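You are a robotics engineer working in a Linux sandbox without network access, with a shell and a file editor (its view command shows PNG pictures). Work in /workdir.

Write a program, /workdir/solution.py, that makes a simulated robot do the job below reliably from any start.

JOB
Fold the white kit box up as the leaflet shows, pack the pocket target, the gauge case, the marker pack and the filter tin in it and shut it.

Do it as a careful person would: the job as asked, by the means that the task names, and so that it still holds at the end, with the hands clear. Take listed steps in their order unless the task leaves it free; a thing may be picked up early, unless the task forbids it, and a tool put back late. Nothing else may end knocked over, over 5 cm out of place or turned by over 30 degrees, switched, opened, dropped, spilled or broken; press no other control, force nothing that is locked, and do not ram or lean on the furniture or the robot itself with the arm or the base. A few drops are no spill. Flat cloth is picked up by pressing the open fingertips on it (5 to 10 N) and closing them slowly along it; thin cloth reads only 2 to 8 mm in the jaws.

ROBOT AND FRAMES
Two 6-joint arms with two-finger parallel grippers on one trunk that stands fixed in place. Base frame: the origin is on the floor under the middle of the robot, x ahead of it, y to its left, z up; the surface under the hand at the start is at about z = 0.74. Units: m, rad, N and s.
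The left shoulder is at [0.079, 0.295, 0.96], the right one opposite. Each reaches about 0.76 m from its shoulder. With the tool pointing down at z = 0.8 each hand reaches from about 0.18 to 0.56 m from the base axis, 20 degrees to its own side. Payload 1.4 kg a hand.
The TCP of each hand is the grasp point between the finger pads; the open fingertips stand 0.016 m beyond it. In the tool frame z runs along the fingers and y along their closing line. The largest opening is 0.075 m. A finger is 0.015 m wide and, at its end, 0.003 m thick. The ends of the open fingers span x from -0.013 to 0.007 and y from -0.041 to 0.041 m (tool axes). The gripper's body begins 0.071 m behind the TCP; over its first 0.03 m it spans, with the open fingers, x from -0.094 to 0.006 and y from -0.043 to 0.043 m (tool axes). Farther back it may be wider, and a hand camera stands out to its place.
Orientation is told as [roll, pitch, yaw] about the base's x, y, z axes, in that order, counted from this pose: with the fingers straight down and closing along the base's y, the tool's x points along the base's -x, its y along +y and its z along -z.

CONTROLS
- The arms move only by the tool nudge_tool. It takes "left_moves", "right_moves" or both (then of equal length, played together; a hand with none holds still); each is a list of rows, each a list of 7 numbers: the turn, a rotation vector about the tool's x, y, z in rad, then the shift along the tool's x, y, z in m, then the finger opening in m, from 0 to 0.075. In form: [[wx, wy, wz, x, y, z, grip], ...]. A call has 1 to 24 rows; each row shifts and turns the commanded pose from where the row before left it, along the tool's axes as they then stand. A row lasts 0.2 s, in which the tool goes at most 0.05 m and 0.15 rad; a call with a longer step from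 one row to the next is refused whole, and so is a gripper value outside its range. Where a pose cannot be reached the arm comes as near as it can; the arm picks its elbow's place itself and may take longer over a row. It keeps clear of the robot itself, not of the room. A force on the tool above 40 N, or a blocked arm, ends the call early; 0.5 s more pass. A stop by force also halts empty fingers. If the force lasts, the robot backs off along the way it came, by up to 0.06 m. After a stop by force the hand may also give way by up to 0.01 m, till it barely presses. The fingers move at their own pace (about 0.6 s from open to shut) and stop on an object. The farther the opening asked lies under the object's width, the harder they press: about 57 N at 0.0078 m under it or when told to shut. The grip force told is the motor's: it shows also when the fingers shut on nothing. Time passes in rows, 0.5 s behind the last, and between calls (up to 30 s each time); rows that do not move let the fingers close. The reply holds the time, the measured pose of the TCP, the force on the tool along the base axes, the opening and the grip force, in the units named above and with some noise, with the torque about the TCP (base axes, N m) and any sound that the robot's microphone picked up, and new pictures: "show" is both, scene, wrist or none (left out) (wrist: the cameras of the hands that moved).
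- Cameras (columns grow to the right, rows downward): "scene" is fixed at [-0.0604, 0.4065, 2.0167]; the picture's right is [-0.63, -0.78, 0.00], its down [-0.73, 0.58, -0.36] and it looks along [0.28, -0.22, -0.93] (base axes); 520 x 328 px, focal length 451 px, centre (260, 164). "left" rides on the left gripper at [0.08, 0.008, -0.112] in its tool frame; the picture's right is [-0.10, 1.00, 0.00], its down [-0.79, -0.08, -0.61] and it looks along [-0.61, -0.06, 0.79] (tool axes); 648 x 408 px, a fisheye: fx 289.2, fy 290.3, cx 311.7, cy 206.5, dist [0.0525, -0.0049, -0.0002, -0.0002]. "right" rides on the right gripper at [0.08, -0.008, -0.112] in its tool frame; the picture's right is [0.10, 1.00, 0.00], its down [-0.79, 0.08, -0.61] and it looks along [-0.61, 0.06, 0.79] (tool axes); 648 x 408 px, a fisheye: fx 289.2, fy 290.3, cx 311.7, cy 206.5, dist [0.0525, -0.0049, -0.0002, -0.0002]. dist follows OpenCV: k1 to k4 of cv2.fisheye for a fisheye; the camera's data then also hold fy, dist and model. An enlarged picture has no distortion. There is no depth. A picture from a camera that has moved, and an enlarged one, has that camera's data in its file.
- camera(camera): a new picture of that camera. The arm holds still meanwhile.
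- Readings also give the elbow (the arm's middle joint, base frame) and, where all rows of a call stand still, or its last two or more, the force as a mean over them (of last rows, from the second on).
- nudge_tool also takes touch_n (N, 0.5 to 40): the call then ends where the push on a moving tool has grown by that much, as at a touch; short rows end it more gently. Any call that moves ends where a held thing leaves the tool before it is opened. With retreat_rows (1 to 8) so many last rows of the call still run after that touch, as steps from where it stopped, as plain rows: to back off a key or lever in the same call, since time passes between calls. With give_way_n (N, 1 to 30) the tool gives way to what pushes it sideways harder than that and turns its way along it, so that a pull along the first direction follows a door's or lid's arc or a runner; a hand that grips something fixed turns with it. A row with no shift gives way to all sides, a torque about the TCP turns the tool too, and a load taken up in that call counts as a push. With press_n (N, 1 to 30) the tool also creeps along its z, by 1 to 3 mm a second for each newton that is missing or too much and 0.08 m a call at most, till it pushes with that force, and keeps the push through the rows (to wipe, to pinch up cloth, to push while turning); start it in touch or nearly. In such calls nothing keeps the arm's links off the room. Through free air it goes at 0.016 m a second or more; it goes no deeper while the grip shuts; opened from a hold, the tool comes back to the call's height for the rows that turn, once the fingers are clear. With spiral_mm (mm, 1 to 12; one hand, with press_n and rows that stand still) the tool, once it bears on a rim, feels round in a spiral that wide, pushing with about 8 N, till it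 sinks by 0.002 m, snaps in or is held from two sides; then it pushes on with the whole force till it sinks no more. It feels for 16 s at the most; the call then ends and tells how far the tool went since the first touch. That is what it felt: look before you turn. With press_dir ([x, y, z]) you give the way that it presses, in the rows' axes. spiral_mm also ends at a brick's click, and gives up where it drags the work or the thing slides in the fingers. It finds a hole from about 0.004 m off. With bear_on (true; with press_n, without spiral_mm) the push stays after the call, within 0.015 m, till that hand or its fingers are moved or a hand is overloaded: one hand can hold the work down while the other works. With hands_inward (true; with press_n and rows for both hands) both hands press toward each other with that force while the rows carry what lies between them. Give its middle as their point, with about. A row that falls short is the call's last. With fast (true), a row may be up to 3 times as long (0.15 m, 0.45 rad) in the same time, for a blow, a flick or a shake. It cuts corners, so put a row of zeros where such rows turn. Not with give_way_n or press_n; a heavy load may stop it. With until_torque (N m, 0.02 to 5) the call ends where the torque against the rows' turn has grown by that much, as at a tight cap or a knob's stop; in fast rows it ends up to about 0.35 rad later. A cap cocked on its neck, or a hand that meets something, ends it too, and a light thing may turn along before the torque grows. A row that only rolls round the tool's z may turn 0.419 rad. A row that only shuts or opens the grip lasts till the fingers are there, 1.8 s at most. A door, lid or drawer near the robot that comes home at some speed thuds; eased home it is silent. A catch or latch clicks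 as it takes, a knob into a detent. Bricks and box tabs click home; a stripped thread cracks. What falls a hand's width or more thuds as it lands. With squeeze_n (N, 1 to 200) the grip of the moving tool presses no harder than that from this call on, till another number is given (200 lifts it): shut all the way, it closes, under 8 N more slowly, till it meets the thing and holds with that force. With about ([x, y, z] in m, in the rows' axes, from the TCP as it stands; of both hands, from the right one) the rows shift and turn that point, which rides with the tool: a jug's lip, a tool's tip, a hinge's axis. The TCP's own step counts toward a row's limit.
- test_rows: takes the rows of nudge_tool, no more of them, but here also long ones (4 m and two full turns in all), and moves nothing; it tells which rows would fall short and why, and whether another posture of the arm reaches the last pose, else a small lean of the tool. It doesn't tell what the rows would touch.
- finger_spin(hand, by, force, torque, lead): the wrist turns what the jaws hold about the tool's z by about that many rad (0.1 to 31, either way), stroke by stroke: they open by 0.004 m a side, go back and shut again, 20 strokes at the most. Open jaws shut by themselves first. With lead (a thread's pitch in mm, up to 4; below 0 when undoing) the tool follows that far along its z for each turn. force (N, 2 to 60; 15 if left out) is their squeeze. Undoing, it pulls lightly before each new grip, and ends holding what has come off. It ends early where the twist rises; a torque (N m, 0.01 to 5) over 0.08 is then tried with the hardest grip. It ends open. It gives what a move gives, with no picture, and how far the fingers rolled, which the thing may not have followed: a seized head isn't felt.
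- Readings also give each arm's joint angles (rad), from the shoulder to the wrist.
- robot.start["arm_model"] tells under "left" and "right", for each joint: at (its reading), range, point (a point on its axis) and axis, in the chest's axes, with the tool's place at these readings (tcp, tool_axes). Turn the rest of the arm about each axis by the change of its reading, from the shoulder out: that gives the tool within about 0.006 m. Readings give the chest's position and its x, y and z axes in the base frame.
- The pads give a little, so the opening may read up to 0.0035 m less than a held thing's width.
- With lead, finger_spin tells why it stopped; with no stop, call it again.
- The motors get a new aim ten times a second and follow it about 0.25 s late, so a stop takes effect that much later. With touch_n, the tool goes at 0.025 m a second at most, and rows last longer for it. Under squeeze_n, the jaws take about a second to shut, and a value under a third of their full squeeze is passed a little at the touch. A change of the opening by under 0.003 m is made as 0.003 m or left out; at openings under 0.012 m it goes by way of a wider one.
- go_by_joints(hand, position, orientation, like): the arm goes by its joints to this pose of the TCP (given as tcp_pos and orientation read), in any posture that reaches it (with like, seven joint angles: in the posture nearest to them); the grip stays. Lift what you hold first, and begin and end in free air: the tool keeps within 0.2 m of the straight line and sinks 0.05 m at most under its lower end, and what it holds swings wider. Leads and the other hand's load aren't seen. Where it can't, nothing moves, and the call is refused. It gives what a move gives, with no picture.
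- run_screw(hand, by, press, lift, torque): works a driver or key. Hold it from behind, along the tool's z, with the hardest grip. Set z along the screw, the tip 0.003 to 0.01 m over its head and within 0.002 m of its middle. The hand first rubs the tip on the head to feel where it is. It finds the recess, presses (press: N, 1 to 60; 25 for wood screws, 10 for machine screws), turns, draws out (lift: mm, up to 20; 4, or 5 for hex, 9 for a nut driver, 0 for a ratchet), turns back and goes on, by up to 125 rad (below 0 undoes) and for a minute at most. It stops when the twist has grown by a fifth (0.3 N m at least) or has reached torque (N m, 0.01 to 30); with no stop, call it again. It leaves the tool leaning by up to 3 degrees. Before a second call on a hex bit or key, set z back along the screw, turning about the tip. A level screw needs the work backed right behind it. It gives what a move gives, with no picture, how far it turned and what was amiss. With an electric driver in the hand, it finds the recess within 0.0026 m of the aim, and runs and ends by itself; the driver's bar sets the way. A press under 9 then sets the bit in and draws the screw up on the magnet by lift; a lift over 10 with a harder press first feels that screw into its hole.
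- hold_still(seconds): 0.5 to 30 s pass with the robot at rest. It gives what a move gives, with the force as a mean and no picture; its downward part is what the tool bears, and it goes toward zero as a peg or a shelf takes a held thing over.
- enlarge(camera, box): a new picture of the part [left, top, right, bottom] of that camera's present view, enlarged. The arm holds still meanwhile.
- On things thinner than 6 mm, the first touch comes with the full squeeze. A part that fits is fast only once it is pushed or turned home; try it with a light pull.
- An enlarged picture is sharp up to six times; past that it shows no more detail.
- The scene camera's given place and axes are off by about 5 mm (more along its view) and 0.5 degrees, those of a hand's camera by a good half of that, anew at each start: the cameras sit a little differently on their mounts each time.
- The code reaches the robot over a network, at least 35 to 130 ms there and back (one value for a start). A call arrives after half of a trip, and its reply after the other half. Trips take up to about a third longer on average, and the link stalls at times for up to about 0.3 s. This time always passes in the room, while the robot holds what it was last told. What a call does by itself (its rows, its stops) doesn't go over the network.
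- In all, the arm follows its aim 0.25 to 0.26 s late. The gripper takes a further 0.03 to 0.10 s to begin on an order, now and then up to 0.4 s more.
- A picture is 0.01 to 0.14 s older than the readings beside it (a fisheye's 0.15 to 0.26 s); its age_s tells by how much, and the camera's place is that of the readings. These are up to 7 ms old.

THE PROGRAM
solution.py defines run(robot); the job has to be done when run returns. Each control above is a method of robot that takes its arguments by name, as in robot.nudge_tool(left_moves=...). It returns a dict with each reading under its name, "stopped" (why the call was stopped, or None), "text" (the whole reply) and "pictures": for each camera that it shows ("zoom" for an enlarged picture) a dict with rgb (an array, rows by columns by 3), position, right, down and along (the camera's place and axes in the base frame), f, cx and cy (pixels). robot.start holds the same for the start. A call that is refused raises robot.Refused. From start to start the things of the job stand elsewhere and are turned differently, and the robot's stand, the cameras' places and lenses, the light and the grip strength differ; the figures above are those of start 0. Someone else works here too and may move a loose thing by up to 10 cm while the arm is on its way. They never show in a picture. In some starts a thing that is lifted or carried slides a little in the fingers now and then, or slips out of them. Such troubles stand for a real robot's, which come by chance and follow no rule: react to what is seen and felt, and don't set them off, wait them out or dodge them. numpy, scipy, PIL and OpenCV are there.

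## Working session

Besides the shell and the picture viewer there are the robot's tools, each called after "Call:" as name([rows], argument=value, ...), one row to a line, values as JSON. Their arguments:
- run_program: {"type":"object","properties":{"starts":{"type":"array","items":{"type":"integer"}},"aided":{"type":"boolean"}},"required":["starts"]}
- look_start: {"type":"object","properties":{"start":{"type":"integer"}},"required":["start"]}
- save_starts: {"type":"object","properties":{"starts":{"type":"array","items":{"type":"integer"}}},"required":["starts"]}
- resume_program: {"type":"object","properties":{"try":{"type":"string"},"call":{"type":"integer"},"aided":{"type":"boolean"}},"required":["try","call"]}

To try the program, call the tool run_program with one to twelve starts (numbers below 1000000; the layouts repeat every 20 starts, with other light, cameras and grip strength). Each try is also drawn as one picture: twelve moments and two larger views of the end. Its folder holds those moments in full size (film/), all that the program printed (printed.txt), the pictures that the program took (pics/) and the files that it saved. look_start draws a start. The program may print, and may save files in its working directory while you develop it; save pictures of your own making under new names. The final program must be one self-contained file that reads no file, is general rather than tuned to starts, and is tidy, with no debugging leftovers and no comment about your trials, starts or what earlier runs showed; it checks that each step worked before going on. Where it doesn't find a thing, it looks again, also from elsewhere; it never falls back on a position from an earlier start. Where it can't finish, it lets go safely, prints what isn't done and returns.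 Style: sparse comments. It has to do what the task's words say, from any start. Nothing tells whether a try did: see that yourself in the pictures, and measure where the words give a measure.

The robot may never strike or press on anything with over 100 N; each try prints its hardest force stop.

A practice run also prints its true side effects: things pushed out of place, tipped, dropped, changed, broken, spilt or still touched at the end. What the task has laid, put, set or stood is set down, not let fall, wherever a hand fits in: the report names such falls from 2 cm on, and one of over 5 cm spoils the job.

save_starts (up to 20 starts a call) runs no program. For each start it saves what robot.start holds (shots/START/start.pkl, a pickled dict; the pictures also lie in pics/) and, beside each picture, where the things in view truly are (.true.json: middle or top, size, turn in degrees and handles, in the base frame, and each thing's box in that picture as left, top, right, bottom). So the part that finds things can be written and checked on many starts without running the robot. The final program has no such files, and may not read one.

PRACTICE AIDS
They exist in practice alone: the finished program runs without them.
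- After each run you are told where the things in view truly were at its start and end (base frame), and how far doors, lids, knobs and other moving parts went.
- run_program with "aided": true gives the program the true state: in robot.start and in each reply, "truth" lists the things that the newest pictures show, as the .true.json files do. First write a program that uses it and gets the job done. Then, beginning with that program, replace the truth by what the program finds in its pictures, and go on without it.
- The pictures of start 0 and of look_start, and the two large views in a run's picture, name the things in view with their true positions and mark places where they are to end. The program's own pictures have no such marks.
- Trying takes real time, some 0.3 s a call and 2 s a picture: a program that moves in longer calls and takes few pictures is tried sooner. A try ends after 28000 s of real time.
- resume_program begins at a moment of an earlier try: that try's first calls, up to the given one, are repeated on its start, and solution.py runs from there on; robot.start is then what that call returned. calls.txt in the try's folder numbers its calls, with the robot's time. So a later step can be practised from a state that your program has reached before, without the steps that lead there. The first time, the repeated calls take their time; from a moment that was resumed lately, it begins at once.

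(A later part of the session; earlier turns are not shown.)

View /tmp/a.png

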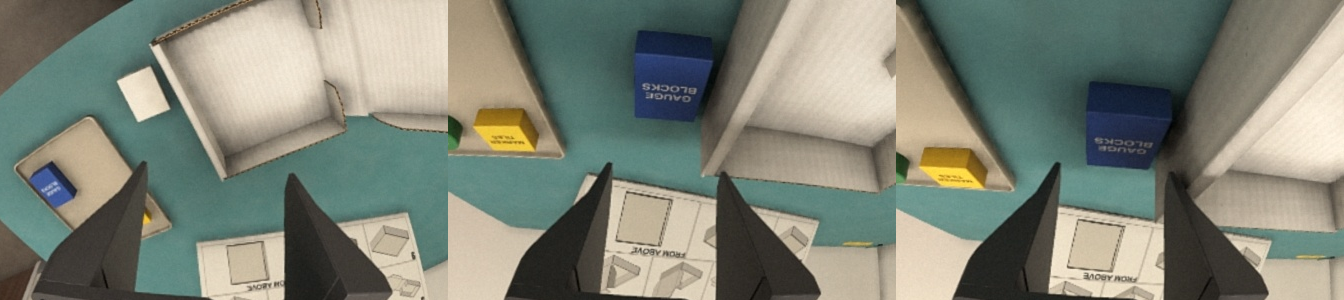

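```bash
cd /workdir; wc -l src/*.py; cat src/e_job.py
```

```text
  247 src/a_geom.py
  292 src/b_see.py
  315 src/c_arm.py
  292 src/d_fold.py
  594 src/e_job.py
 1740 total
# ---------------------------------------------------------------- the job

LEFT, NEAR = np.array([0.0, 1, 0]), np.array([-1.0, 0, 0])


class Job(Folder):

    def __init__(self, robot):
        super().__init__(robot)
        self.goods, self.taken_from, self.set_down, self.work = {}, None, None, None
        self.looked, self.seen, self.too_flat, self.seatings = None, [], 12, 0

    def repeat(self, what, times, step, *arguments):
        """Call a step, which looks and acts, until it finds its work done."""
        self.setbacks = 0
        for _ in range(times):
            try:
                if step(*arguments):
                    return
            except Fault as fault:
                self.setbacks += 1
                self.recover(fault)
        raise Unfinished(what)

    def recover(self, fault):
        """Set down what is carried, let go and lift the hands; work farther out if the arm was cramped."""
        if "robot's body" in str(fault) and self.work is not None:
            self.work = self.spot(self.work[0] + 0.02, *self.work[1:])
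        if self.taken_from and self.right.opening > 0.03:
            with suppress(Fault):
                p, R = self.taken_from
                above = [(np.r_[at[:2], TABLE + 0.08], axes) for at, axes in (self.right.aim(), (p, R))]
                self.line(self.right, above + [(p, R)], rest=1)
        self.taken_from = None
        for _ in range(4):
            with suppress(Fault):
                self.release(self.left)
                if self.right.tip()[0][2] < TABLE + 0.1:
                    self.park(self.left)
                    self.release(self.right)
                return

    def release(self, arm):
        height = arm.tip()[0][2] - TABLE
        if arm.opening > max(arm.grip, 0.001) and arm.squeeze > 5 or height < 0.1 and not arm.push.any():
            self.set_grip(arm, min(OPEN, arm.opening + 0.02), loose=True, squeeze_n=200)
        self.rise(arm, max(0.11, height + 0.03 * (height < 0.25)))

    def parking(self, arm):
        p = np.array([0.28, -0.25, 0.93] if arm is self.right else [0.3, 0.52, 1.0])
        return p, arm.upright(p)

    def park(self, arm):
        if arm.tip()[0][2] < TABLE + 0.09 or arm.push.any():
            self.rise(arm)
        self.swing(arm, *self.parking(arm))
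        return True

    def make_room(self, arm, p):
        other = self.right if arm is self.left else self.left
        if norm((other.tip()[0] - p)[:2]) < 0.24:
            self.park(other)

    def hold(self, X, Y, force):
        """Keep the card down with the right hand."""
        if not self.right.push.any():
            p = self.box.at(X, Y, 3)
            self.make_room(self.right, p)
            self.press(self.right, p, self.right.upright(p, 25), force)

    # -- looking

    def view(self, arm, tip=None, R=None, grip=OPEN):
        if tip is not None:
            self.swing(arm, tip, R, grip=grip, rest=1, show='wrist')
        state = arm.state()
        view = View(self.reply['pictures'][arm.name], *arm.camera(state, arm.errors))
        view.arm, view.state = arm, state
        return view

    def views(self, arm, X, Y, height):
        """Three views of a point of the box, with the hand turned three ways."""
        height = max(height, self.box.rim()[0][:, 2].max() - TABLE + 0.05)
        views, target = [], self.box.at(X, Y)
        self.make_room(arm, target)
        for spin in (0, 75, -75):
            tools = (arm.facing(target, lean, spin) for lean in range(5, 51, 5))
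            if pose := next(filter(arm.reaches, ((target + R[:, 2] * height / R[2, 2], R) for R in tools)), None):
                views.append(self.view(arm, *pose))
        return views or [self.view(arm, *self.parking(arm))]

    def estimate(self, views, groups, reach, turn):
        fit = measure(views, self.box, groups, reach, turn)
        return fit.box if fit.share > 0.6 else None

    def look(self, arm, X, Y, *groups):
        """Measure the box and these creases, from higher up and more widely where it is not found."""
        if self.looked == (self.reply['time_s'], arm.name, X, Y):
            return self.box
        for aim, height, reach, turn in (((X, Y), 0.15, 0.06, 12), ((0, Y / 2), 0.2, 0.2, 45), ((0, 0), 0.26, 0.5, 180)):
            self.seen = self.views(arm, *aim, height)
            if box := self.estimate(self.seen, groups, reach, turn):
                self.box, self.looked = box, (self.reply['time_s'], arm.name, X, Y)
                return box
        raise Unfinished('the box is not to be seen')

    def learn(self, view, shots, spans):
        """Add a view of the flat blank to an arm's calibration."""
        arm, box = view.arm, self.box
        fit = Fit([view], box, spans, 1e-5, {}, (0.02, 0.06))
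        if fit.share < 0.7:
            return False
        Q = np.kron(np.eye(2), box.R)
        covariance = Q.T @ fit.covariance[3:, 3:] @ Q + np.diag(np.repeat([0.0005, 0.0015], 3) ** 2)
        shots.append((view.state, (view.eye - box.at(0, 0)) @ box.R, box.R.T @ view.axes,
                      np.linalg.inv(np.linalg.cholesky(covariance))))
        self.box = box.moved(calibrate(arm, shots, box.pose, fixed=arm is self.right))
        return True

    def find(self, arm, places, seen):
        """Look down from these places till the flat blank shows; gives the arm's first calibration shots."""
        shots, known = [], self.box
        for x, y in places:
            p = np.array([x, y, 0.96])
            view = self.view(arm, p, arm.upright(p))
            seen.append(view)
            self.box = locate([view], known, [], *((1, 180) if arm is self.left else (0.12, 15)))
            fit = Fit([view], self.box, (25, 15, 8, 4), 1e-5, {}, (0.02, 0.06))
            if fit.hit.sum() > 150 and fit.share > 0.8:
                if arm is self.right:
                    Q = known.R @ self.box.R.T
                    view.eye, view.axes = known.at(0, 0) + Q @ (view.eye - self.box.at(0, 0)), Q @ view.axes
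                    self.box = known
                if self.learn(view, shots, (4, 3)):
                    return shots
        raise Unfinished('the flat box is not to be seen')

    def calibrate(self, arm, shots, seen, centre):
        for k, (dx, dy, z, lean, sway, spin) in enumerate((
                (0, 0.03, 0.13, 0, 0, 0), (-0.06, 0.06, 0.06, 0, 0, -80), (0.06, 0.02, 0.06, 20, 0, -70),
                (-0.06, 0.1, 0.07, 0, 20, 80), (0.04, 0.11, 0.06, 15, -20, 70), (0, -0.06, 0.07, 30, 0, 0),
                (0.04, 0.12, 0.06, 10, 15, 0))):
            p = np.array([centre[0] + dx, centre[1] + dy, TABLE + z])
            R = arm.facing(p, lean, spin, sway)
            if arm.reaches((p, R)):
                seen.append(self.view(arm, p, R, OPEN * (k % 2 == 0)))
                self.learn(seen[-1], shots, (40, 25, 15, 8, 4, 3) if len(shots) < 3 else (15, 8, 4, 3))
        if len(shots) < 5:
            raise Unfinished('the flat box is not seen well enough')
        self.rise(arm, 0.15)

    def get_bearings(self):
        """Find the blank, calibrate both arms on it and map the free part of the mat."""
        left, right, seen = self.left, self.right, []
        self.park(right)
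        shots = self.find(left, ((0.34, 0.2), (0.42, 0.25), (0.3, 0.35), (0.38, 0.05)), seen)
        x, y = self.box.pose[:2]
        self.calibrate(left, shots, seen, (np.clip(x, 0.36, 0.44), np.clip(y, 0.16, 0.3)))
        for p in np.array([(0.42, 0.3, 0.95), (0.4, 0.55, 0.95), (0.25, 0.5, 0.97)]):
            seen.append(self.view(left, p, left.upright(p, 10 * (p[0] > 0.3))))
        shots = self.find(right, ((0.36, -0.1), (0.42, 0), (0.3, -0.2)), seen)
        self.calibrate(right, shots, seen, (0.35, np.clip(y - 0.25, -0.08, -0.03)))
        seen.append(self.view(right, *self.parking(right)))
        self.map_table(seen)
        self.spy(seen[-1:], None)
        return True

    def survey(self):
        self.repeat('the table is not surveyed', 4, self.get_bearings)

    def map_table(self, views):
        free = self.box.cuts(self.box.at(0, 0, 5000), GROUND.reshape(-1, 3)).reshape(GROUND.shape[:2])
        mat = np.zeros_like(free)
        for view in views:
            view.eye, view.axes = view.arm.camera(view.state, view.arm.errors)
            mat |= view.shows(narrow(view.mat, 3), GROUND) & (np.linalg.norm(GROUND - view.eye, axis=-1) < 0.55)
        x, y = GROUND[:, 0, 0], GROUND[0, :, 1]
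        self.table_edge = np.percentile(x[mat[:, (y > 0.3) & (y < 0.6)].argmax(0)], 20)
        free = narrow(widen(free | mat, 5), 5) | (x < self.table_edge + 0.02)[:, None]
        self.room = (distance_transform_edt(free) - distance_transform_edt(~free)) * CELL

    def crowding(self, box):
        """By how much the card comes too near to other things, or its base to the table's edge."""
        return max(0, 0.015 - self.room_at(box.rim()[0][::4]).min()) + max(0, self.table_edge + 0.1 - box.pose[0])

    def spot(self, x, y, yaw):
        """The free place for the box nearest to this pose."""
        def cost(pose):
            return 2 * abs(pose[0] - x) + pose[1] + 20 * self.crowding(self.box.moved(pose))
        poses = product(np.arange(0.38, 0.435, 0.01), y + np.arange(0, 0.075, 0.01), [yaw])
        return np.array(min(poses, key=cost))

    # -- sides and ears

    def grip_on(self, name):
        """Where on a side's edge the hand works best, its camera's side, and how far it can lever there."""
        best, s, flat = (None, None, 0), 1 if name == 'sideR' else -1, self.box.bent(**{name: 0})
        for Y in (-10, -55, 35):
            for side in (self.box.way(0, -1), self.box.way(0, 1)):
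                edge = (s * 139, Y)
                pose, first, last = self.lever_poses(flat, name, edge, side)
                ready = all(map(self.left.reaches, (pose(first, 0.006, 26, 6), pose(first, 0.006, 12, 1), pose(first, above=0.07))))
                on_table = self.box.at(s * 80, Y)[0] > self.table_edge + 0.01
                if ready and on_table and min(last, 39) > best[2]:
                    best = edge, side, min(last, 39)
        return best

    def bring_near(self):
        """Push a far blank toward the robot by its far edge."""
        arm, box = self.left, self.look(self.left, 0, 0)
        if max(self.grip_on(name)[2] for name in ('sideL', 'sideR')) >= 33:
            return True
        R = tool(box.way(-sin(30), 0, -cos(30)), box.way(1, 0))
        p, way = box.at(-150, 60, 2), box.way(1, 0)
        self.swing(arm, p + (UP + way * 0.6) * 0.07, R, grip=OPEN)
        self.line(arm, [(p + UP * 0.004, R), (p, R, OPEN, -UP * 3)], step=0.015, rest=1)
        far = np.clip(box.pose[0] - 0.43, 0.03, 0.12)
        self.line(arm, [(p + way * far, R, OPEN, way * 2 - UP * 3)], step=0.008, rest=1)
        self.line(arm, [(p + way * (far - 0.005) + UP * 0.005, R)])
        self.box = box.moved(box.pose + way * (far - 0.008))
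        self.rise(arm)

    def placed(self, distance, degrees):
        off = self.box.pose - self.work
        return norm(off[:2]) < distance and abs(wrap(off[2])) < degrees

    def astray(self):
        """Whether the box has wandered too far; after a setback a little is too far."""
        return not (self.placed(0.015, 5) if self.setbacks else self.placed(0.04, 10))

    def place(self, wall):
        """Carry the box to its working place by a standing side."""
        arm, box = self.left, self.look(self.left, 0, 0, wall)
        if self.placed(0.015, 5):
            return True
        if self.right.push.any():
            self.park(self.right)
        c = box.crease(wall, (139 if wall == 'sideR' else -139, 45))
        p, R = c.point + c.way(box[wall]) * 0.0265, tool(-UP, box.way(0, 1))
        if not (arm.reaches((p, R)) and arm.reaches((p + UP * 0.06, R))):
            R = tool(-UP, box.way(0, -1))
        path = [(*pose, 0.005) for pose in (box.pose, *self.turn_path(), self.work)]
        self.swing(arm, p + UP * 0.06, R, grip=0.04)
        self.line(arm, [(p, R)], rest=1)
        self.set_grip(arm, 0, rest=3, squeeze_n=200)
        self.carry(path + [(*self.work, 0)])
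        self.let_go(arm)

    def pinch(self, name, edge, side):
        """Take a panel in the fingers, or first lever it up where it lies too flat for that."""
        if self.box[name] < self.too_flat:
            self.too_flat = 12
            return self.lever(name, edge, side)
        r = self.take(name, edge, side)
        self.too_flat = 12 if r else 22
        return r

    def side(self, name):
        box = self.look(self.left, 0, 0, name, 'fear' + name[-1], 'bear' + name[-1])
        placed = self.placed(0.06, 12)
        if box[name] > 85:
            return True
        edge, side, _ = self.grip_on(name)
        other = 'sideL' if name == 'sideR' else 'sideR'
        if box[other] > 70 > box[name] and (edge is None or self.astray()):
            self.place(other)
            return False
        if edge is None:
            raise Unfinished('a side is out of reach')
        if box[name] > 72 and placed:
            self.crush(name, edge, NEAR, 156)
        elif r := self.pinch(name, edge, side):
            if not self.placed(0.015, 5):
                self.carry([(*self.work, 0)], self.left.push[3:] * 0.7)
                side = self.box.R @ box.R.T @ side
            self.flatten(name, edge, side, r, 20, 8)

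    def sides(self):
        self.repeat('the flat box is out of reach', 4, self.bring_near)
        self.work = self.spot(0.39, 0.32, 180)
        ease = {name: self.grip_on(name)[2] - 60 * abs(norm((self.box.at(X, 0) - self.left.base)[:2]) - 0.39)
                for name, X in (('sideL', -139), ('sideR', 139))}
        for name in sorted(ease, key=ease.get, reverse=True):
            self.repeat('a side does not stand', 20, self.side, name)
            self.repeat('the box does not stay in place', 4, self.place, name)

    def ear(self, name):
        self.hold(0, 316, 9)
        angle = self.look(self.left, 0, -40 if name[0] == 'f' else 20, 'side' + name[-1], name)[name]
        if 83 < angle < 100:
            return True
        if self.astray():
            self.place('sideR')
        else:
            self.swing_ear(name, *((68, 1) if angle > 90 else (155, 8) if angle < 60 else (162, 8)))

    def ears(self):
        for name in ('fearL', 'fearR', 'bearR', 'bearL'):
            self.repeat('an ear does not stay in', 10, self.ear, name)

    # -- the front wall

    def front(self):
        self.hold(0, 316, 9)
        box, edge = self.look(self.left, 0, -80, 'front roll'), (15, -187.1)
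        if box['front'] > 80 and (self.heard.count('click') > 1 or self.seatings > 2):
            self.box = box.bent(front=90, roll=180)
            return True
        if box['front'] < 70:
            self.heard, self.seatings = '', 0
        if self.astray():
            self.place('sideR')
        elif box['front'] > 30:
            self.roll_in()
            self.seat_tabs()
            self.seatings += 1
        elif r := self.pinch('roll', edge, box.way(1, 0)):
            self.raise_front(edge[0], r)

    def front_wall(self):
        self.repeat('the tabs of the front wall are not in', 20, self.front)
        self.repeat('the right hand is not clear', 3, self.park, self.right)

    # -- the lid

    def turn_path(self):
        """Poses that turn the box about its middle, with the lid passing the robot's side."""
        if abs(wrap(self.box.pose[2] - self.work[2])) < 45:
            return []
        yaws = np.linspace(self.box.pose[2] % 360, 0, 9)

        def poses(x, y):
            return [(x + 0.118 * sin(yaw) - 0.04 * sin(yaw), y - 0.118 * cos(yaw), yaw) for yaw in yaws]

        def cost(centre):
            crowding = max(self.crowding(self.box.moved(pose)) for pose in poses(*centre))
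            return 2 * abs(centre[0] - 0.375) + centre[1] + 20 * crowding

        return poses(*min(((x, y) for x in np.arange(0.345, 0.43, 0.015) for y in np.arange(0.36, 0.5, 0.03)), key=cost))

    def turn_round(self):
        self.work = self.spot(0.39, 0.07, 0)
        self.repeat('the box is not turned round', 4, self.place, 'sideR')

    def tuck(self, name, edge, side, least):
        """Crease a wing or the flap of the lid till it rests beyond an angle."""
        angle = self.look(self.left, 0, 240, name)[name]
        if angle > least:
            return True
        if self.astray():
            self.place('sideR')
        elif angle > 70:
            self.crush(name, edge, NEAR, 162)
        elif r := self.pinch(name, edge, side):
            if name == 'flap':
                self.overfold(name, edge, side, r, 128)
            else:
                self.flatten(name, edge, side, r, 10)

    def lid_creases(self):
        for name, X in (('wingR', 126.4), ('wingL', -126.4)):
            self.repeat('a wing does not stand', 16, self.tuck, name, (X, 230), self.box.way(0, 1), 89.5)
        self.repeat('the flap does not stand', 16, self.tuck, 'flap', (0, 335.8), self.box.way(-1, 0), 55)

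    def back(self):
        if self.look(self.left, 0, 110, 'back lid', 'flap')['back'] < 10 and not self.placed(0.015, 5):
            self.place('sideR')
            return False
        self.hold(0, 0, 10)
        self.lift_lid()
        self.park(self.left)
        self.rise(self.right)
        return self.look(self.right, 0, 0, 'back lid')['back'] > 28

    def back_wall(self):
        self.repeat('the back wall is not up', 6, self.back)

    # -- packing

    def spy(self, views, name):
        """Note the goods that these views show; gives the named one if it is among them."""
        def best(find, what):
            return max((find(view, what) for view in views), key=lambda found: found[0])[1]

        seen = {other: best(find_good, other) for other in GOODS}
        if name == 'pocket target' and not seen[name] and self.setbacks:
            seen[name] = best(find_face_down, self.box)
        self.goods.update({other: good for other, good in seen.items() if good})
        return seen.get(name)

    def seek(self, name):
        """Look for a good where it was last seen, then all over the right hand's part of the table."""
        arm, known = self.right, [self.goods[name].foot[:2]] if name in self.goods else []
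        before_box = self.box.at(-20, -160)[:2]
        for xy in known + [before_box, (0.42, -0.22), (0.3, -0.15), (0.52, -0.15), (0.3, -0.38), (0.5, -0.38)]:
            p = np.r_[xy, TABLE + 0.15]
            if good := self.spy([self.view(arm, p, arm.upright(p, 10))], name):
                return good

    def topple(self, X):
        """Draw the fingertips away from both faces of the front wall, so that a good that leans there lies down."""
        arm, box = self.right, self.box
        R = box.R @ DOWN
        for Y, away in ((-67, 32), (-100, -32)):
            self.swing(arm, box.at(X, Y, 100), R, grip=0)
            for Z in range(66, 29, -6):
                self.line(arm, [(box.at(X, Y, Z), R)], rest=1)
                if box.local(arm.tip()[0])[2] > Z + 3:
                    break
            self.line(arm, [(box.at(X, Y + k * away, Z), R) for k, Z in ((1, 30), (2, 30), (2, 90))], step=0.008)

    def packed(self, good):
        """Whether it lies on the base, clear of where the wings and the flap come down."""
        X, Y, Z = self.box.local(good.outline).T
        return np.abs(X).max() < 81 and -68 < Y.min() and Y.max() < 86 and Z[0] < 10

    def gap(self, points, name=None):
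        """How far these points are from the box's walls and from the goods but the named one."""
        X, Y, _ = self.box.local(points).T
        walls = np.abs(np.maximum(np.abs(X) - 91.5, np.maximum(-81 - Y, Y - 86.5))).min() * MM - 0.003
        return min([walls] + [good.gap(points) for good in self.goods.values() if good.name != name])

    def finger_room(self, good, turn):
        """The good's width across this turn from its own yaw, and the free space beside it there."""
        R, width = good.R @ about(UP, turn), good.size[0 if turn % 180 == 90 else 1]
        points = [good.foot + R @ [x, y * (width / 2 + 0.004), 0] for x in (-0.012, 0, 0.012) for y in (-1, 1)]
        return width, self.gap(np.array(points), good.name) + 0.004

    def free_place(self, name, turn):
        """The good laid in the box, as near to its own place as the others allow."""
        def laid(shift):
            return Good(name, self.box.at(*GOODS[name][1] + shift, 3), self.box.pose[2] - turn)

        def cost(shift):
            good = laid(shift)
            tight = max(0, 0.006 - self.gap(good.outline, name)) + max(0, 0.012 - self.finger_room(good, turn)[1]) / 2
            return norm(shift) * MM + 30 * tight + (not self.packed(good))

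        shifts = np.mgrid[-96:97:8, -64:65:8].reshape(2, -1).T
        return laid(np.zeros(2) if cost(np.zeros(2)) == 0 else min(shifts, key=cost))

    def plan_pick(self, good):
        """Fingertip poses at the good and at its place, the good's width and the opening to come with."""
        def merit(turn):
            width, room = self.finger_room(good, turn)
            return min(room, 0.012) - width / 4 + 0.002 * cos(good.yaw + turn - self.box.pose[2])

        for turn in sorted(range(0, 360, 30 if good.name == 'filter tin' else 90), key=merit, reverse=True):
            (width, room), place = self.finger_room(good, turn), self.free_place(good.name, turn)
            for spare, lean in product((0.03, 0.006 * self.setbacks), (0, 5, 10, 15, 20, 25, 30, 35, -5, -10)):
                poses = [(g.foot + UP * 0.0055, g.R @ about(UP, turn) @ about(LEFT, -lean) @ DOWN) for g in (good, place)]
                if all(self.right.reaches((p + UP * up + self.right.outward(p) * out, R))
                       for p, R in poses for up in (0, 0.08) for out in (spare, -spare / 2)):
                    return *poses, width, min(OPEN, width + 2 * np.clip(room - 0.006, 0.003, 0.008))
        raise Unfinished(f'the {good.name} is out of reach')

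    def reach_for(self, good):
        """Come down over a good by steps; gives the plan if the good is still there at the last look."""
        arm, plan = self.right, self.plan_pick(good)
        for height in (0.065, 0.028):
            (p, R), _, _, grip = plan
            if height > 0.05:
                self.swing(arm, p + UP * 0.08, R, grip=grip)
            self.line(arm, [(p + UP * height, R, grip)], rest=1, show='wrist', squeeze_n=200)
            before, good = good, self.spy([self.view(arm)], good.name)
            if not good or norm(good.foot - before.foot) > 0.012:
                return None
            plan = self.plan_pick(good)
        return plan if norm(rotvec(plan[0][1] @ R.T)) < 0.3 else None

    def way_in(self, p, R, q, Q, half):
        """Waypoints that stay low, but pass the front wall with enough to spare for a slide in the fingers."""
        (X0, Y0, _), (X, Y, _) = self.box.local(p), self.box.local(q)
        way = [(-125 - half, 46), (-104 - half, 80), (half - 70, 80), (min(Y, half - 58), 46), (Y, 46)]
        way = way[4 if abs(X0) < 91 and abs(Y0) < 83 else 0 if Y0 < way[0][0] else 2:]
        return [(self.box.at(X0, Y0, way[0][1]), R)] + [(self.box.at(X, Y, Z), Q) for Y, Z in way]

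    def put(self, name):
        arm = self.right
        self.look(arm, -15, -45)
        if not self.placed(0.05, 15):
            self.place('sideR')
            return False
        good = self.spy(self.seen, name) or self.seek(name)
        if not good and self.setbacks > 3:
            raise Unfinished(f'the {name} is not to be seen')
        if not good:
            self.topple(GOODS[name][1][0])
            raise Fault(f'the {name} was not lying flat')
        if self.packed(good) and (self.set_down == name or self.setbacks > 4):  # what fell in is set down anew
            return True
        if not (plan := self.reach_for(good)):
            return self.rise(arm)
        (p, R), (q, Q), width, grip = plan
        self.line(arm, [(p + UP * 0.022, R, grip), (p, R)], step=0.008, rest=1)
        self.set_grip(arm, 0, rest=5, squeeze_n=25)
        if abs(arm.opening - width + 0.001) > 0.005:
            raise Fault(f'the {name} is not in the fingers')
        self.taken_from = p, R
        self.line(arm, self.way_in(p, R, q, Q, width / 2 / MM), step=0.025)
        self.line(arm, [(q + UP * 0.012, Q), (q, Q)], step=0.015, rest=2)
        if norm(arm.tip()[0] - q) > 0.016:
            raise Fault(f'the {name} has come down on something')
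        self.taken_from, self.set_down, self.goods[name] = None, name, Good(name, q - UP * 0.0055, 0)
        self.set_grip(arm, arm.opening + 0.012, loose=True)
        self.line(arm, [(q + UP * 0.075, Q)], squeeze_n=200)

    def pack(self):
        for name in GOODS:
            self.repeat(f'the {name} is not in the box', 10, self.put, name)

    # -- shutting

    def leaning(self, toward_lid, toward_robot):
        R = tool(self.box.way(0, -sin(toward_lid), -cos(toward_lid)), self.box.way(-1, 0))
        return about(R[:, 1] * np.sign(np.cross(R[:, 1], R[:, 2]) @ self.box.way(1, 0)), toward_robot) @ R

    def on_lid(self, deg, S=135, newtons=1.2, gap=0.0):
        """The left fingertip on the lid's outer face, S from its crease, with the lid at this slope."""
        back = min(deg, 90)
        off = 27 * np.tan(np.radians(max(0, 67 - deg))) + np.interp(deg, (100, 150), (5, 3)) + gap
        p, R = self.box.bent(back=back, lid=deg - back).on('lid', 0, 134.7 + S, -off)
        return p, self.leaning(np.interp(deg, (100, 160), (35, 25)), 25), 0, R[:, 2] * newtons

    def lower_lid(self):
        """Push the lid over with the left fingertip, while the right holds the base down as long as it has room."""
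        left, right, box = self.left, self.right, self.box
        first = min(box['back'] + box['lid'], 155)
        finger = np.array([box.at(X, Y) for X, Y in ((-8, 0), (8, 0), (-11, -20), (17, -20))])
        lane = max(range(-30, 31, 2), key=lambda X: self.gap(finger + box.way(X, 0) * MM))
        if first < 100:
            self.press(right, box.at(lane, -3), self.leaning(-42, 10), 10)
        else:
            self.park(right)
        p, R, *_ = self.on_lid(first, gap=25)
        self.swing(left, p + box.way(0, 0.02, 0.03), R, grip=0)
        self.line(left, [self.on_lid(first, newtons=0, gap=15)], rest=1)
        if first < 100:
            self.line(left, [self.on_lid(deg) for deg in np.linspace(first, 120, 12)], rest=1)
            p, R = right.tip()[0], right.aim()[1]
            self.line(right, [(p, R, 0, -UP * 2), (box.at(lane, -30, 45), R), (box.at(0, -60, 70), R),
                              (box.at(0, -150, 85), R)])
        self.swing(right, box.at(0, -150, 86), self.leaning(-30, 15), grip=0)
        stages = (122, 135), (130, 130), (140, 120), (150, 110), (160, 110)
        self.line(left, [self.on_lid(deg, S, 160 / S) for deg, S in stages if deg > first], step=0.01, rest=1)

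    def tuck_flap(self):
        """Push the flap in past the front wall with the right fingertip while the left lowers the lid."""
        left, right, box, R = self.left, self.right, self.box, self.leaning(-30, 15)
        self.line(right, [(box.at(0, -120, 86), R)], rest=1)
        lead, sink = np.zeros(3), 0.0
        for deg, down, Y, Z, inward, times in ((160, 1.5, -94, 82, 1, 1), (160, 2, -84, 78, 3, 1), (160, 2.5, -76, 75, 4.5, 1),
                                               (160, 2.5, -71, 74, 5, 5), (164, 2.5, -73, 63, 5, 3),
                                               (168, 2.5, -75, 53, 5, 3), (173, 5, -78, 53, 4, 1)):
            p, Q, _, force = self.on_lid(deg, 110, down)
            for _ in range(times):
                self.play({left: left.plan([(p + UP * sink, Q, 0, force - box.way(0, 0.35 * inward))], step=0.004, rest=1),
                           right: right.plan([(box.at(0, Y, Z) + lead, R, 0, box.way(0, inward))], step=0.006, rest=1)})
                miss = box.at(0, Y, Z) - right.tip()[0]
                lead, sink = lead + miss * [0.8, 0.8, 0.6], sink + 0.6 * (p - left.tip()[0])[2]
                if norm(miss) < 0.003:
                    break
        self.line(right, [(box.at(0, -82, 58), R), (box.at(0, -125, 75), R)])
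        for deg, down in ((177, 5), (180, 7)):
            self.line(left, [self.on_lid(deg, 110, down)], step=0.004, rest=2)

    def lid(self):
        box = self.look(self.right, 0, 0, 'back lid')
        if box['back'] + box['lid'] > 172:
            return True
        if not self.placed(0.05, 15) and box['back'] < 60:
            self.place('sideR')
            return False
        self.lower_lid()
        self.tuck_flap()
        self.rise(self.left)
        self.park(self.left)

    def shut(self):
        self.repeat('the lid is not shut', 8, self.lid)
        for arm in self.arms:
            self.repeat(f'the {arm.name} hand is not clear', 3, self.park, arm)

    STEPS = (survey, sides, ears, front_wall, turn_round, lid_creases, back_wall, pack, shut)


def run(robot):
    job = Job(robot)
    try:
        for step in job.STEPS:
            step(job)
    except (Fault, Unfinished) as trouble:
        job.recover(trouble)
        print('Not done:', trouble)
```

```bash
cd /workdir; cat src/b_see.py
```

```text
# ---------------------------------------------------------------- seeing

CELL = 0.005
CHECKER = 6.8
WOBBLE = (0.001, 0.003)  # how far a calibrated hand camera may be off, in m and rad
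RANGES = {'side': range(0, 125, 3), 'fear': range(-60, 140, 4), 'bear': range(-60, 140, 4), 'wing': range(0, 125, 3),
          'flap': range(0, 125, 4), 'front': range(0, 91, 6), 'roll': range(0, 181, 9),
          'back': range(0, 91, 5), 'lid': range(0, 100, 5)}
GROUND = np.stack(np.meshgrid(np.arange(0.1, 0.85, CELL), np.arange(-0.55, 0.8, CELL), [TABLE], indexing='ij'), -1)[:, :, 0]


def camera_pose(picture):
    axes = np.array([picture['right'], picture['down'], picture['along']]).T
    return np.array(picture['position'], float), Rotation.from_matrix(axes).as_matrix()


def lattice(n):
    return np.mgrid[-n:n + 1, -n:n + 1, 0:1][..., 0].transpose(1, 2, 0)


def widen(mask, n):
    return cv2.dilate(mask.astype('u1'), np.ones((n, n))) > 0


def narrow(mask, n):
    return ~widen(~mask, n)


class View:
    """A picture and its camera's pose, sorted into mat, card and the dark hand."""

    def __init__(self, picture, eye, axes):
        self.lens, self.eye, self.axes = {k: v for k, v in picture.items() if k != 'rgb'}, eye, axes
        self.rgb = cv2.GaussianBlur(picture['rgb'].astype('f4'), (0, 0), 0.8) + 2
        red, green, blue = self.rgb.transpose(2, 0, 1)
        self.red, self.white = red, np.percentile(red, 95)
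        tint, cool = np.log(green / red), np.log(blue / green)
        teal = (tint > 0.18) & (np.abs(cool + 0.06) < 0.3) & (green > 0.25 * self.white)
        # Colours count from the mat's, which takes the camera's cast out.
        self.tint = tint - (np.median(tint[teal]) if teal.any() else 0.33)
        self.cool = cool - (np.median(cool[teal]) if teal.any() else -0.06)
        self.mat = (np.abs(self.tint) < 0.17) & (np.abs(self.cool) < 0.15) & (green > 0.2 * self.white)
        self.dark = widen(narrow((green < 0.36 * self.white) & ~self.mat, 11), 15)

    def colour(self, name):
        """From -1 to 1, how much each pixel looks like a good's colour, or like the target's black."""
        tint, cool = self.tint, self.cool
        if name == 'pocket target':
            neutral = (np.abs(tint + 0.36) < 0.25) & (np.abs(cool + 0.05) < 0.3)
            mean = cv2.GaussianBlur(self.red, (0, 0), 8)
            return np.clip(5 * (1 - self.red / mean), -1, 1) * widen(narrow(neutral, 3), 5) * (mean > 0.2 * self.white)
        mask = {'gauge case': cool > 0.35, 'marker pack': (cool < -0.7) & (tint < -0.3),
                'filter tin': (cool < -0.28) & (tint > 0)}[name]
        filled = np.zeros(mask.shape, 'f4')
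        for contour in cv2.findContours(narrow(mask, 2).astype('u1'), cv2.RETR_EXTERNAL, cv2.CHAIN_APPROX_SIMPLE)[0]:
            cv2.fillConvexPoly(filled, cv2.convexHull(contour), 1)
        return 2 * np.maximum(filled, mask & widen(filled, 5)) - 1

    def pixels(self, points):
        x, y, z = np.moveaxis((points - self.eye) @ self.axes, -1, 0)
        lens = self.lens
        if lens.get('model') != 'fisheye':
            z = np.maximum(z, 1e-3)
            return np.stack([lens['cx'] - 0.5 + lens['f'] * x / z, lens['cy'] - 0.5 + lens['f'] * y / z], -1)
        r = np.hypot(x, y) + 1e-12
        t = np.minimum(np.arctan2(r, z), 1.7)
        scale = t * np.polyval([*lens['dist'][::-1], 1], t * t) / r
        return np.stack([lens['cx'] + lens['f'] * x * scale, lens['cy'] + lens['fy'] * y * scale], -1)

    def within(self, uv):
        height, width = self.red.shape
        return (uv > 3).all(-1) & (uv < [width - 4, height - 4]).all(-1)

    @staticmethod
    def sample(image, uv):
        if image.dtype == bool:
            return map_coordinates(image.view('u1'), [uv[..., 1], uv[..., 0]], order=0) > 0
        return map_coordinates(image, [uv[..., 1], uv[..., 0]], order=1, mode='nearest')

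    def shows(self, mask, points):
        uv = self.pixels(points)
        return self.sample(mask, uv) & self.within(uv)

    def edges(self, box, panels, span):
        """For each edge point of these panels that should show: the point, its panel, its pixel's shift per
        shift of the point, and how strongly an edge shows at each half pixel across it (1 is clear)."""
        k = np.flatnonzero(np.isin(NAMES, panels)[OWNER])
        points, tangents, outward, normals = (part[k] for part in box.rim())
        sight = (self.eye - points) / np.linalg.norm(self.eye - points, axis=1)[:, None]
        facing = (sight * normals).sum(1)
        # A raised edge shows by its brown cut face, any other only where there is no more card behind it.
        brown = CUT[k] & ((sight * outward).sum(1) > 0.35) & (points[:, 2] > TABLE + 0.006)
        points = points + normals * (HALF * np.sign(facing) * ~brown)[:, None] + outward * (MM * ~CUT[k])[:, None]
        uv = self.pixels(points)
        shown = self.within(uv) & ~self.sample(self.dark, uv) & ~box.cuts(self.eye, points, OWNER[k], 0.99)
        shown &= brown | (np.where(CUT[k], np.abs(facing), -facing) > 0.15) & ~box.cuts(self.eye, points + outward * 3 * MM, OWNER[k])
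        points, tangents, outward, uv, brown = (part[shown] for part in (points, tangents, outward, uv, brown))
        slope = np.stack([self.pixels(points + d * 1e-5) - uv for d in np.eye(3)], -1) / 1e-5
        across = np.einsum('nij,nj->ni', slope, tangents)[:, ::-1] * [1, -1]
        across /= np.linalg.norm(across, axis=1)[:, None] + 1e-12
        across *= np.where((np.einsum('nij,nj->ni', slope, outward) * across).sum(1) < 0, -1, 1)[:, None]
        s = np.arange(-span - 3, span + 3.01, 0.5) - 0.37 * ~brown[:, None]
        line = uv[:, None] + s[..., None] * across[:, None]
        red, cool = self.sample(self.red, line), self.sample(self.cool, line)
        drop = (red[:, 4:-8] - red[:, 8:-4]) / (0.1 * self.white)
        ridge = (np.minimum(cool[:, :-12], cool[:, 12:]) - cool[:, 6:-6]) / 0.04
        strength = np.where(brown[:, None], ridge, drop) * ~self.sample(self.dark, line[:, 6:-6])
        return points, OWNER[k][shown], np.einsum('ni,nij->nj', across, slope), strength


def peaks(strength, span):
    """Where along each row the edge lies, in pixels, and whether it is clear."""
    s = np.linspace(-span, span, strength.shape[1])
    i, j = np.arange(len(strength)), np.argmax(strength * np.exp(-0.5 * (s / span) ** 2), 1).clip(1, len(s) - 2)
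    a, b, c = strength[i, j - 1], strength[i, j], strength[i, j + 1]
    return s[j] + 0.25 * np.clip((a - c) / np.minimum(a - 2 * b + c, -1e-6), -1, 1), (b > 1) & (a > 0) & (c > 0)


class Fit:
    """The card's pose, the named creases and the cameras' poses, drawn onto the edges in the views."""

    def __init__(self, views, box, spans, shift, creases, wobble, panels=NAMES):
        spread = np.r_[shift, shift, shift / 0.1, np.radians(list(creases.values())), np.tile(np.repeat(wobble, 3), len(views))]
        prior, x, first = np.diag(spread ** -2.0), np.zeros(len(spread)), 3 + len(creases)
        for span in spans:
            J, offset, clear, owner = self.misses(views, box, creases, span, panels)
            dx, scale = np.zeros(len(x)), max(span / 5, 0.6)
            for _ in range(5):
                w = clear / (1 + ((offset - J @ dx) / scale) ** 2) ** (1 if span > 5 else 2) / scale ** 2 / 3
                A = J.T @ (J * w[:, None]) + prior
                dx = np.linalg.solve(A, J.T @ (w * offset) - prior @ x)
            x += dx
            box = Box(box.pose + [*dx[:2], np.degrees(dx[2])],
                      {**box.angles, **{n: box[n] + np.degrees(d) for n, d in zip(creases, dx[3:])}})
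            for view, d in zip(views, dx[first:].reshape(-1, 6)):
                view.eye, view.axes = view.eye + d[:3], matrix(d[3:]) @ view.axes
        self.box, self.covariance = box, np.linalg.inv(A)
        self.hit, self.owner = clear & (np.abs(offset - J @ dx) < 1.2), owner
        self.share = self.hit.sum() / max(len(self.hit), 120)

    @staticmethod
    def misses(views, box, creases, span, panels):
        parts = []
        for i, view in enumerate(views):
            points, owner, g, strength = view.edges(box, panels, span)
            J = np.zeros((len(points), 3 + len(creases) + 6 * len(views)))
            J[:, :2], J[:, 2] = g[:, :2], np.cross(points - box.at(0, 0), g)[:, 2]
            for j, name in enumerate(creases, 3):
                c = box.crease(name, (0, 0))
                J[:, j] = np.cross(points - c.point, g) @ c.axis * MOVED_BY[name][owner]
            j = 3 + len(creases) + 6 * i
            J[:, j:j + 6] = -np.c_[g, np.cross(points - view.eye, g)]
            parts.append((J, *peaks(strength, span), owner))
        return [np.concatenate(part) for part in zip(*parts)]


def locate(views, box, loose, reach, swing):
    """The box shifted and turned to where its firm panels best match the white patch on the mat."""
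    mats = [view.shows(view.mat, GROUND).astype('f4') for view in views]
    near, best = np.linalg.norm(GROUND - box.at(0, 0), axis=-1) < reach, (-np.inf, None)
    for turn in range(-swing, swing + 1, 3):
        turned, score = box.moved(box.pose + [0, 0, turn]), 0
        swept = [turned] + [turned.bent(**dict.fromkeys(loose, deg)) for deg in (0, 50, 100) if loose]
        for view, mat in zip(views, mats):
            shape = turned.shadow(view.eye, firm(loose), CELL, 76)
            ring = widen(shape, 9) & ~np.any([other.shadow(view.eye, NAMES, CELL, 76) for other in swept], 0)
            score = score + cv2.filter2D(mat, -1, ring.astype('f4') - shape, borderType=cv2.BORDER_CONSTANT)
        i = np.unravel_index(np.where(near, score, -np.inf).argmax(), score.shape)
        if score[i] > best[0]:
            best = score[i], box.moved([*GROUND[i][:2], turned.pose[2]])
    return best[1]


def support(views, box, panels, span):
    """How much the views speak for these panels lying as the box has them."""
    score = 0.0
    faces = np.concatenate([t + FACES[name] @ R[:, :2].T for name, (R, t) in box.frames.items() if name in panels])
    for view in views:
        offset, clear = peaks(view.edges(box, panels, span)[3], span)
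        score += (clear * np.exp(-2 * (offset / span) ** 2) - 0.35).sum() - view.shows(view.mat, faces).sum()
    return score


def scan(views, box, creases, panels):
    """The box with these creases, one or two, at the angles that the views speak for most."""
    ranges = [RANGES[name.rstrip('LR')] for name in creases]
    boxes = (box.bent(**dict(zip(creases, angles))) for angles in product(*ranges))
    possible = (box for box in boxes if box['front'] < 70 or box['roll'] > 150)  # only its tabs hold the front wall up
    return max(possible, key=lambda box: support(views, box, panels, 3 * len(creases)), default=box)


def measure(views, box, groups, reach, turn):
    """Fit the box to the views, knowing nothing of the creases in these groups."""
    views, groups = list(map(copy, views)), [group.split() for group in groups]
    loose = [name.replace('roll', 'top') for group in groups for name in group]
    box = Fit(views, locate(views, box, loose, reach, turn), (14, 8, 4), 0.01, {}, WOBBLE, firm(loose)).box
    creases = {name: 2 for name in NAMES[1:] if abs(box[name]) > 3}
    for group in groups:
        known = firm(loose)
        for name in group:
            creases[name.replace('roll', 'inner')] = 8
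            loose.remove(name.replace('roll', 'top'))
        box = scan(views, box, group, [name for name in firm(loose) if name not in known])
    creases.pop('top', None)
    return Fit(views, box, (6, 4, 3, 2), 0.003, creases, WOBBLE)


def firm(loose):
    return [name for name in NAMES if not any(hangs_on(name, crease) for crease in loose)]


# name: (length, width and height, its place in the box); a lane stays free for a finger to hold the base down
GOODS = {'pocket target': ((58, 44, 16), (-42, 38)), 'gauge case': ((62, 42, 20), (40, 38)),
         'marker pack': ((44, 44, 18), (-47, -26)), 'filter tin': ((45, 45, 19), (48, -26))}


class Good:
    """One of the goods, lying flat with the middle of its underside at `foot`."""

    def __init__(self, name, foot, yaw):
        self.name, self.foot, self.yaw, self.R = name, foot, yaw, about(UP, yaw)
        self.size = np.array(GOODS[name][0]) * MM
        ring = np.c_[cos(np.arange(0, 360, 5)), sin(np.arange(0, 360, 5)), np.zeros(72)]
        if name != 'filter tin':
            ring /= np.abs(ring).max(1)[:, None]
        self.outline = foot + (ring * self.size / 2) @ self.R.T

    def gap(self, points):
        distance = np.linalg.norm(points[:, None, :2] - self.outline[:, :2], axis=-1).min(1)
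        return np.where(inside(self.outline[:, :2], points), -distance, distance).min()

    def stencil(self, eye, n):
        """How it should look from the eye on a 1 mm grid at the height of its top: 1 on its colour, -1 beside it."""
        top = self.foot + UP * self.size[2]
        if self.name == 'pocket target':
            xy = (lattice(n) @ self.R)[..., :2] / CHECKER
            black = (np.abs(xy) < (3.5, 2.5)).all(-1) & (np.round(xy).sum(-1) % 2 == 0)
            return (2 * black - 1) * (np.abs(xy) < (4, 3)).all(-1)
        seen = eye + (self.outline - eye) * (eye[2] - top[2]) / (eye[2] - self.foot[2])
        cells = (np.r_[self.outline, seen] - top)[:, 1::-1] / MM + n
        shape = cv2.fillConvexPoly(np.zeros((2 * n + 1,) * 2, 'u1'), cv2.convexHull((cells * 16).astype('i4')), 1, shift=4) > 0
        return 2 * shape - widen(shape, 13).astype(int)


def find_good(view, name):
    """The good where its stencil best matches its colour, or None."""
    colour, n, best, plane = view.colour(name), 52, (0.5, None), GROUND + UP * 0.02
    if name == 'pocket target':
        mask = widen(colour > 0.8, 5) & widen(colour < -0.8, 5) & ~view.dark
        hidden = view.dark
    else:
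        mask = colour > 0
        hidden = view.dark & ~widen(mask, 5)
    cover = cv2.blur((view.shows(mask, plane) & (np.linalg.norm(plane - view.eye, axis=-1) < 0.45)).astype('f4'), (9, 9))
    for _ in range(3):
        i = np.unravel_index(cover.argmax(), cover.shape)
        if cover[i] < 0.2 or best[1]:
            break
        cover[np.linalg.norm(GROUND - GROUND[i], axis=-1) < 0.05] = 0
        for floor in (0.003, 0.021):
            height = GOODS[name][0][2] * MM
            middle = view.eye + (plane[i] - view.eye) * (view.eye[2] - TABLE - floor - height) / (view.eye[2] - plane[i][2])
            grid = middle + lattice(70) * MM
            image = view.sample(colour, view.pixels(grid)) * view.shows(~hidden, grid)
            for yaw in range(0, 1 if name == 'filter tin' else 180, 3):
                stencil = Good(name, middle - UP * height, yaw).stencil(view.eye, n)
                match = cv2.matchTemplate(image.astype('f4'), stencil.astype('f4'), cv2.TM_CCORR) / np.abs(stencil).sum()
                j = np.unravel_index(match.argmax(), match.shape)
                if match[j] - 2 * floor > best[0]:
                    best = match[j] - 2 * floor, Good(name, grid[j[0] + n, j[1] + n] - UP * height, yaw)
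    return best


def find_face_down(view, box):
    """The pocket target with its plain side up: an oblong that is brighter than its surroundings all round."""
    grid = np.r_[view.eye[:2], TABLE + 0.018] + lattice(110) * 2 * MM
    uv, best = view.pixels(grid), (0.5, None)
    light = np.log(view.sample(view.rgb[..., 2], uv)).astype('f4')
    white = narrow(view.shows(~view.dark, grid), 21) & (np.abs(view.sample(view.tint, uv) + 0.36) < 0.25)
    weight = white * np.where(np.abs(box.local(grid)).max(-1) < 70, 4.5, 2)  # on card it stands out less
    for yaw in range(0, 180, 4):
        x, y, _ = np.moveaxis(2 * lattice(22) @ about(UP, yaw), -1, 0)
        steps = []
        for (out, along), half in product(((x - 29, y / 22), (-x - 29, y / 22), (y - 22, x / 29), (-y - 22, x / 29)),
                                          (-0.45, 0.45)):
            inner, outer = ((np.abs(out - d) < 1.6) & (np.abs(along - half) < 0.42) for d in (-2.6, 2.6))
            steps.append(cv2.filter2D(light, -1, inner / inner.sum() - outer / outer.sum()))
        score = np.min(steps, 0) * weight
        i = np.unravel_index(score.argmax(), score.shape)
        if score[i] > best[0]:
            best = score[i], Good('pocket target', grid[i] - UP * 0.016, yaw)
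    return best
```

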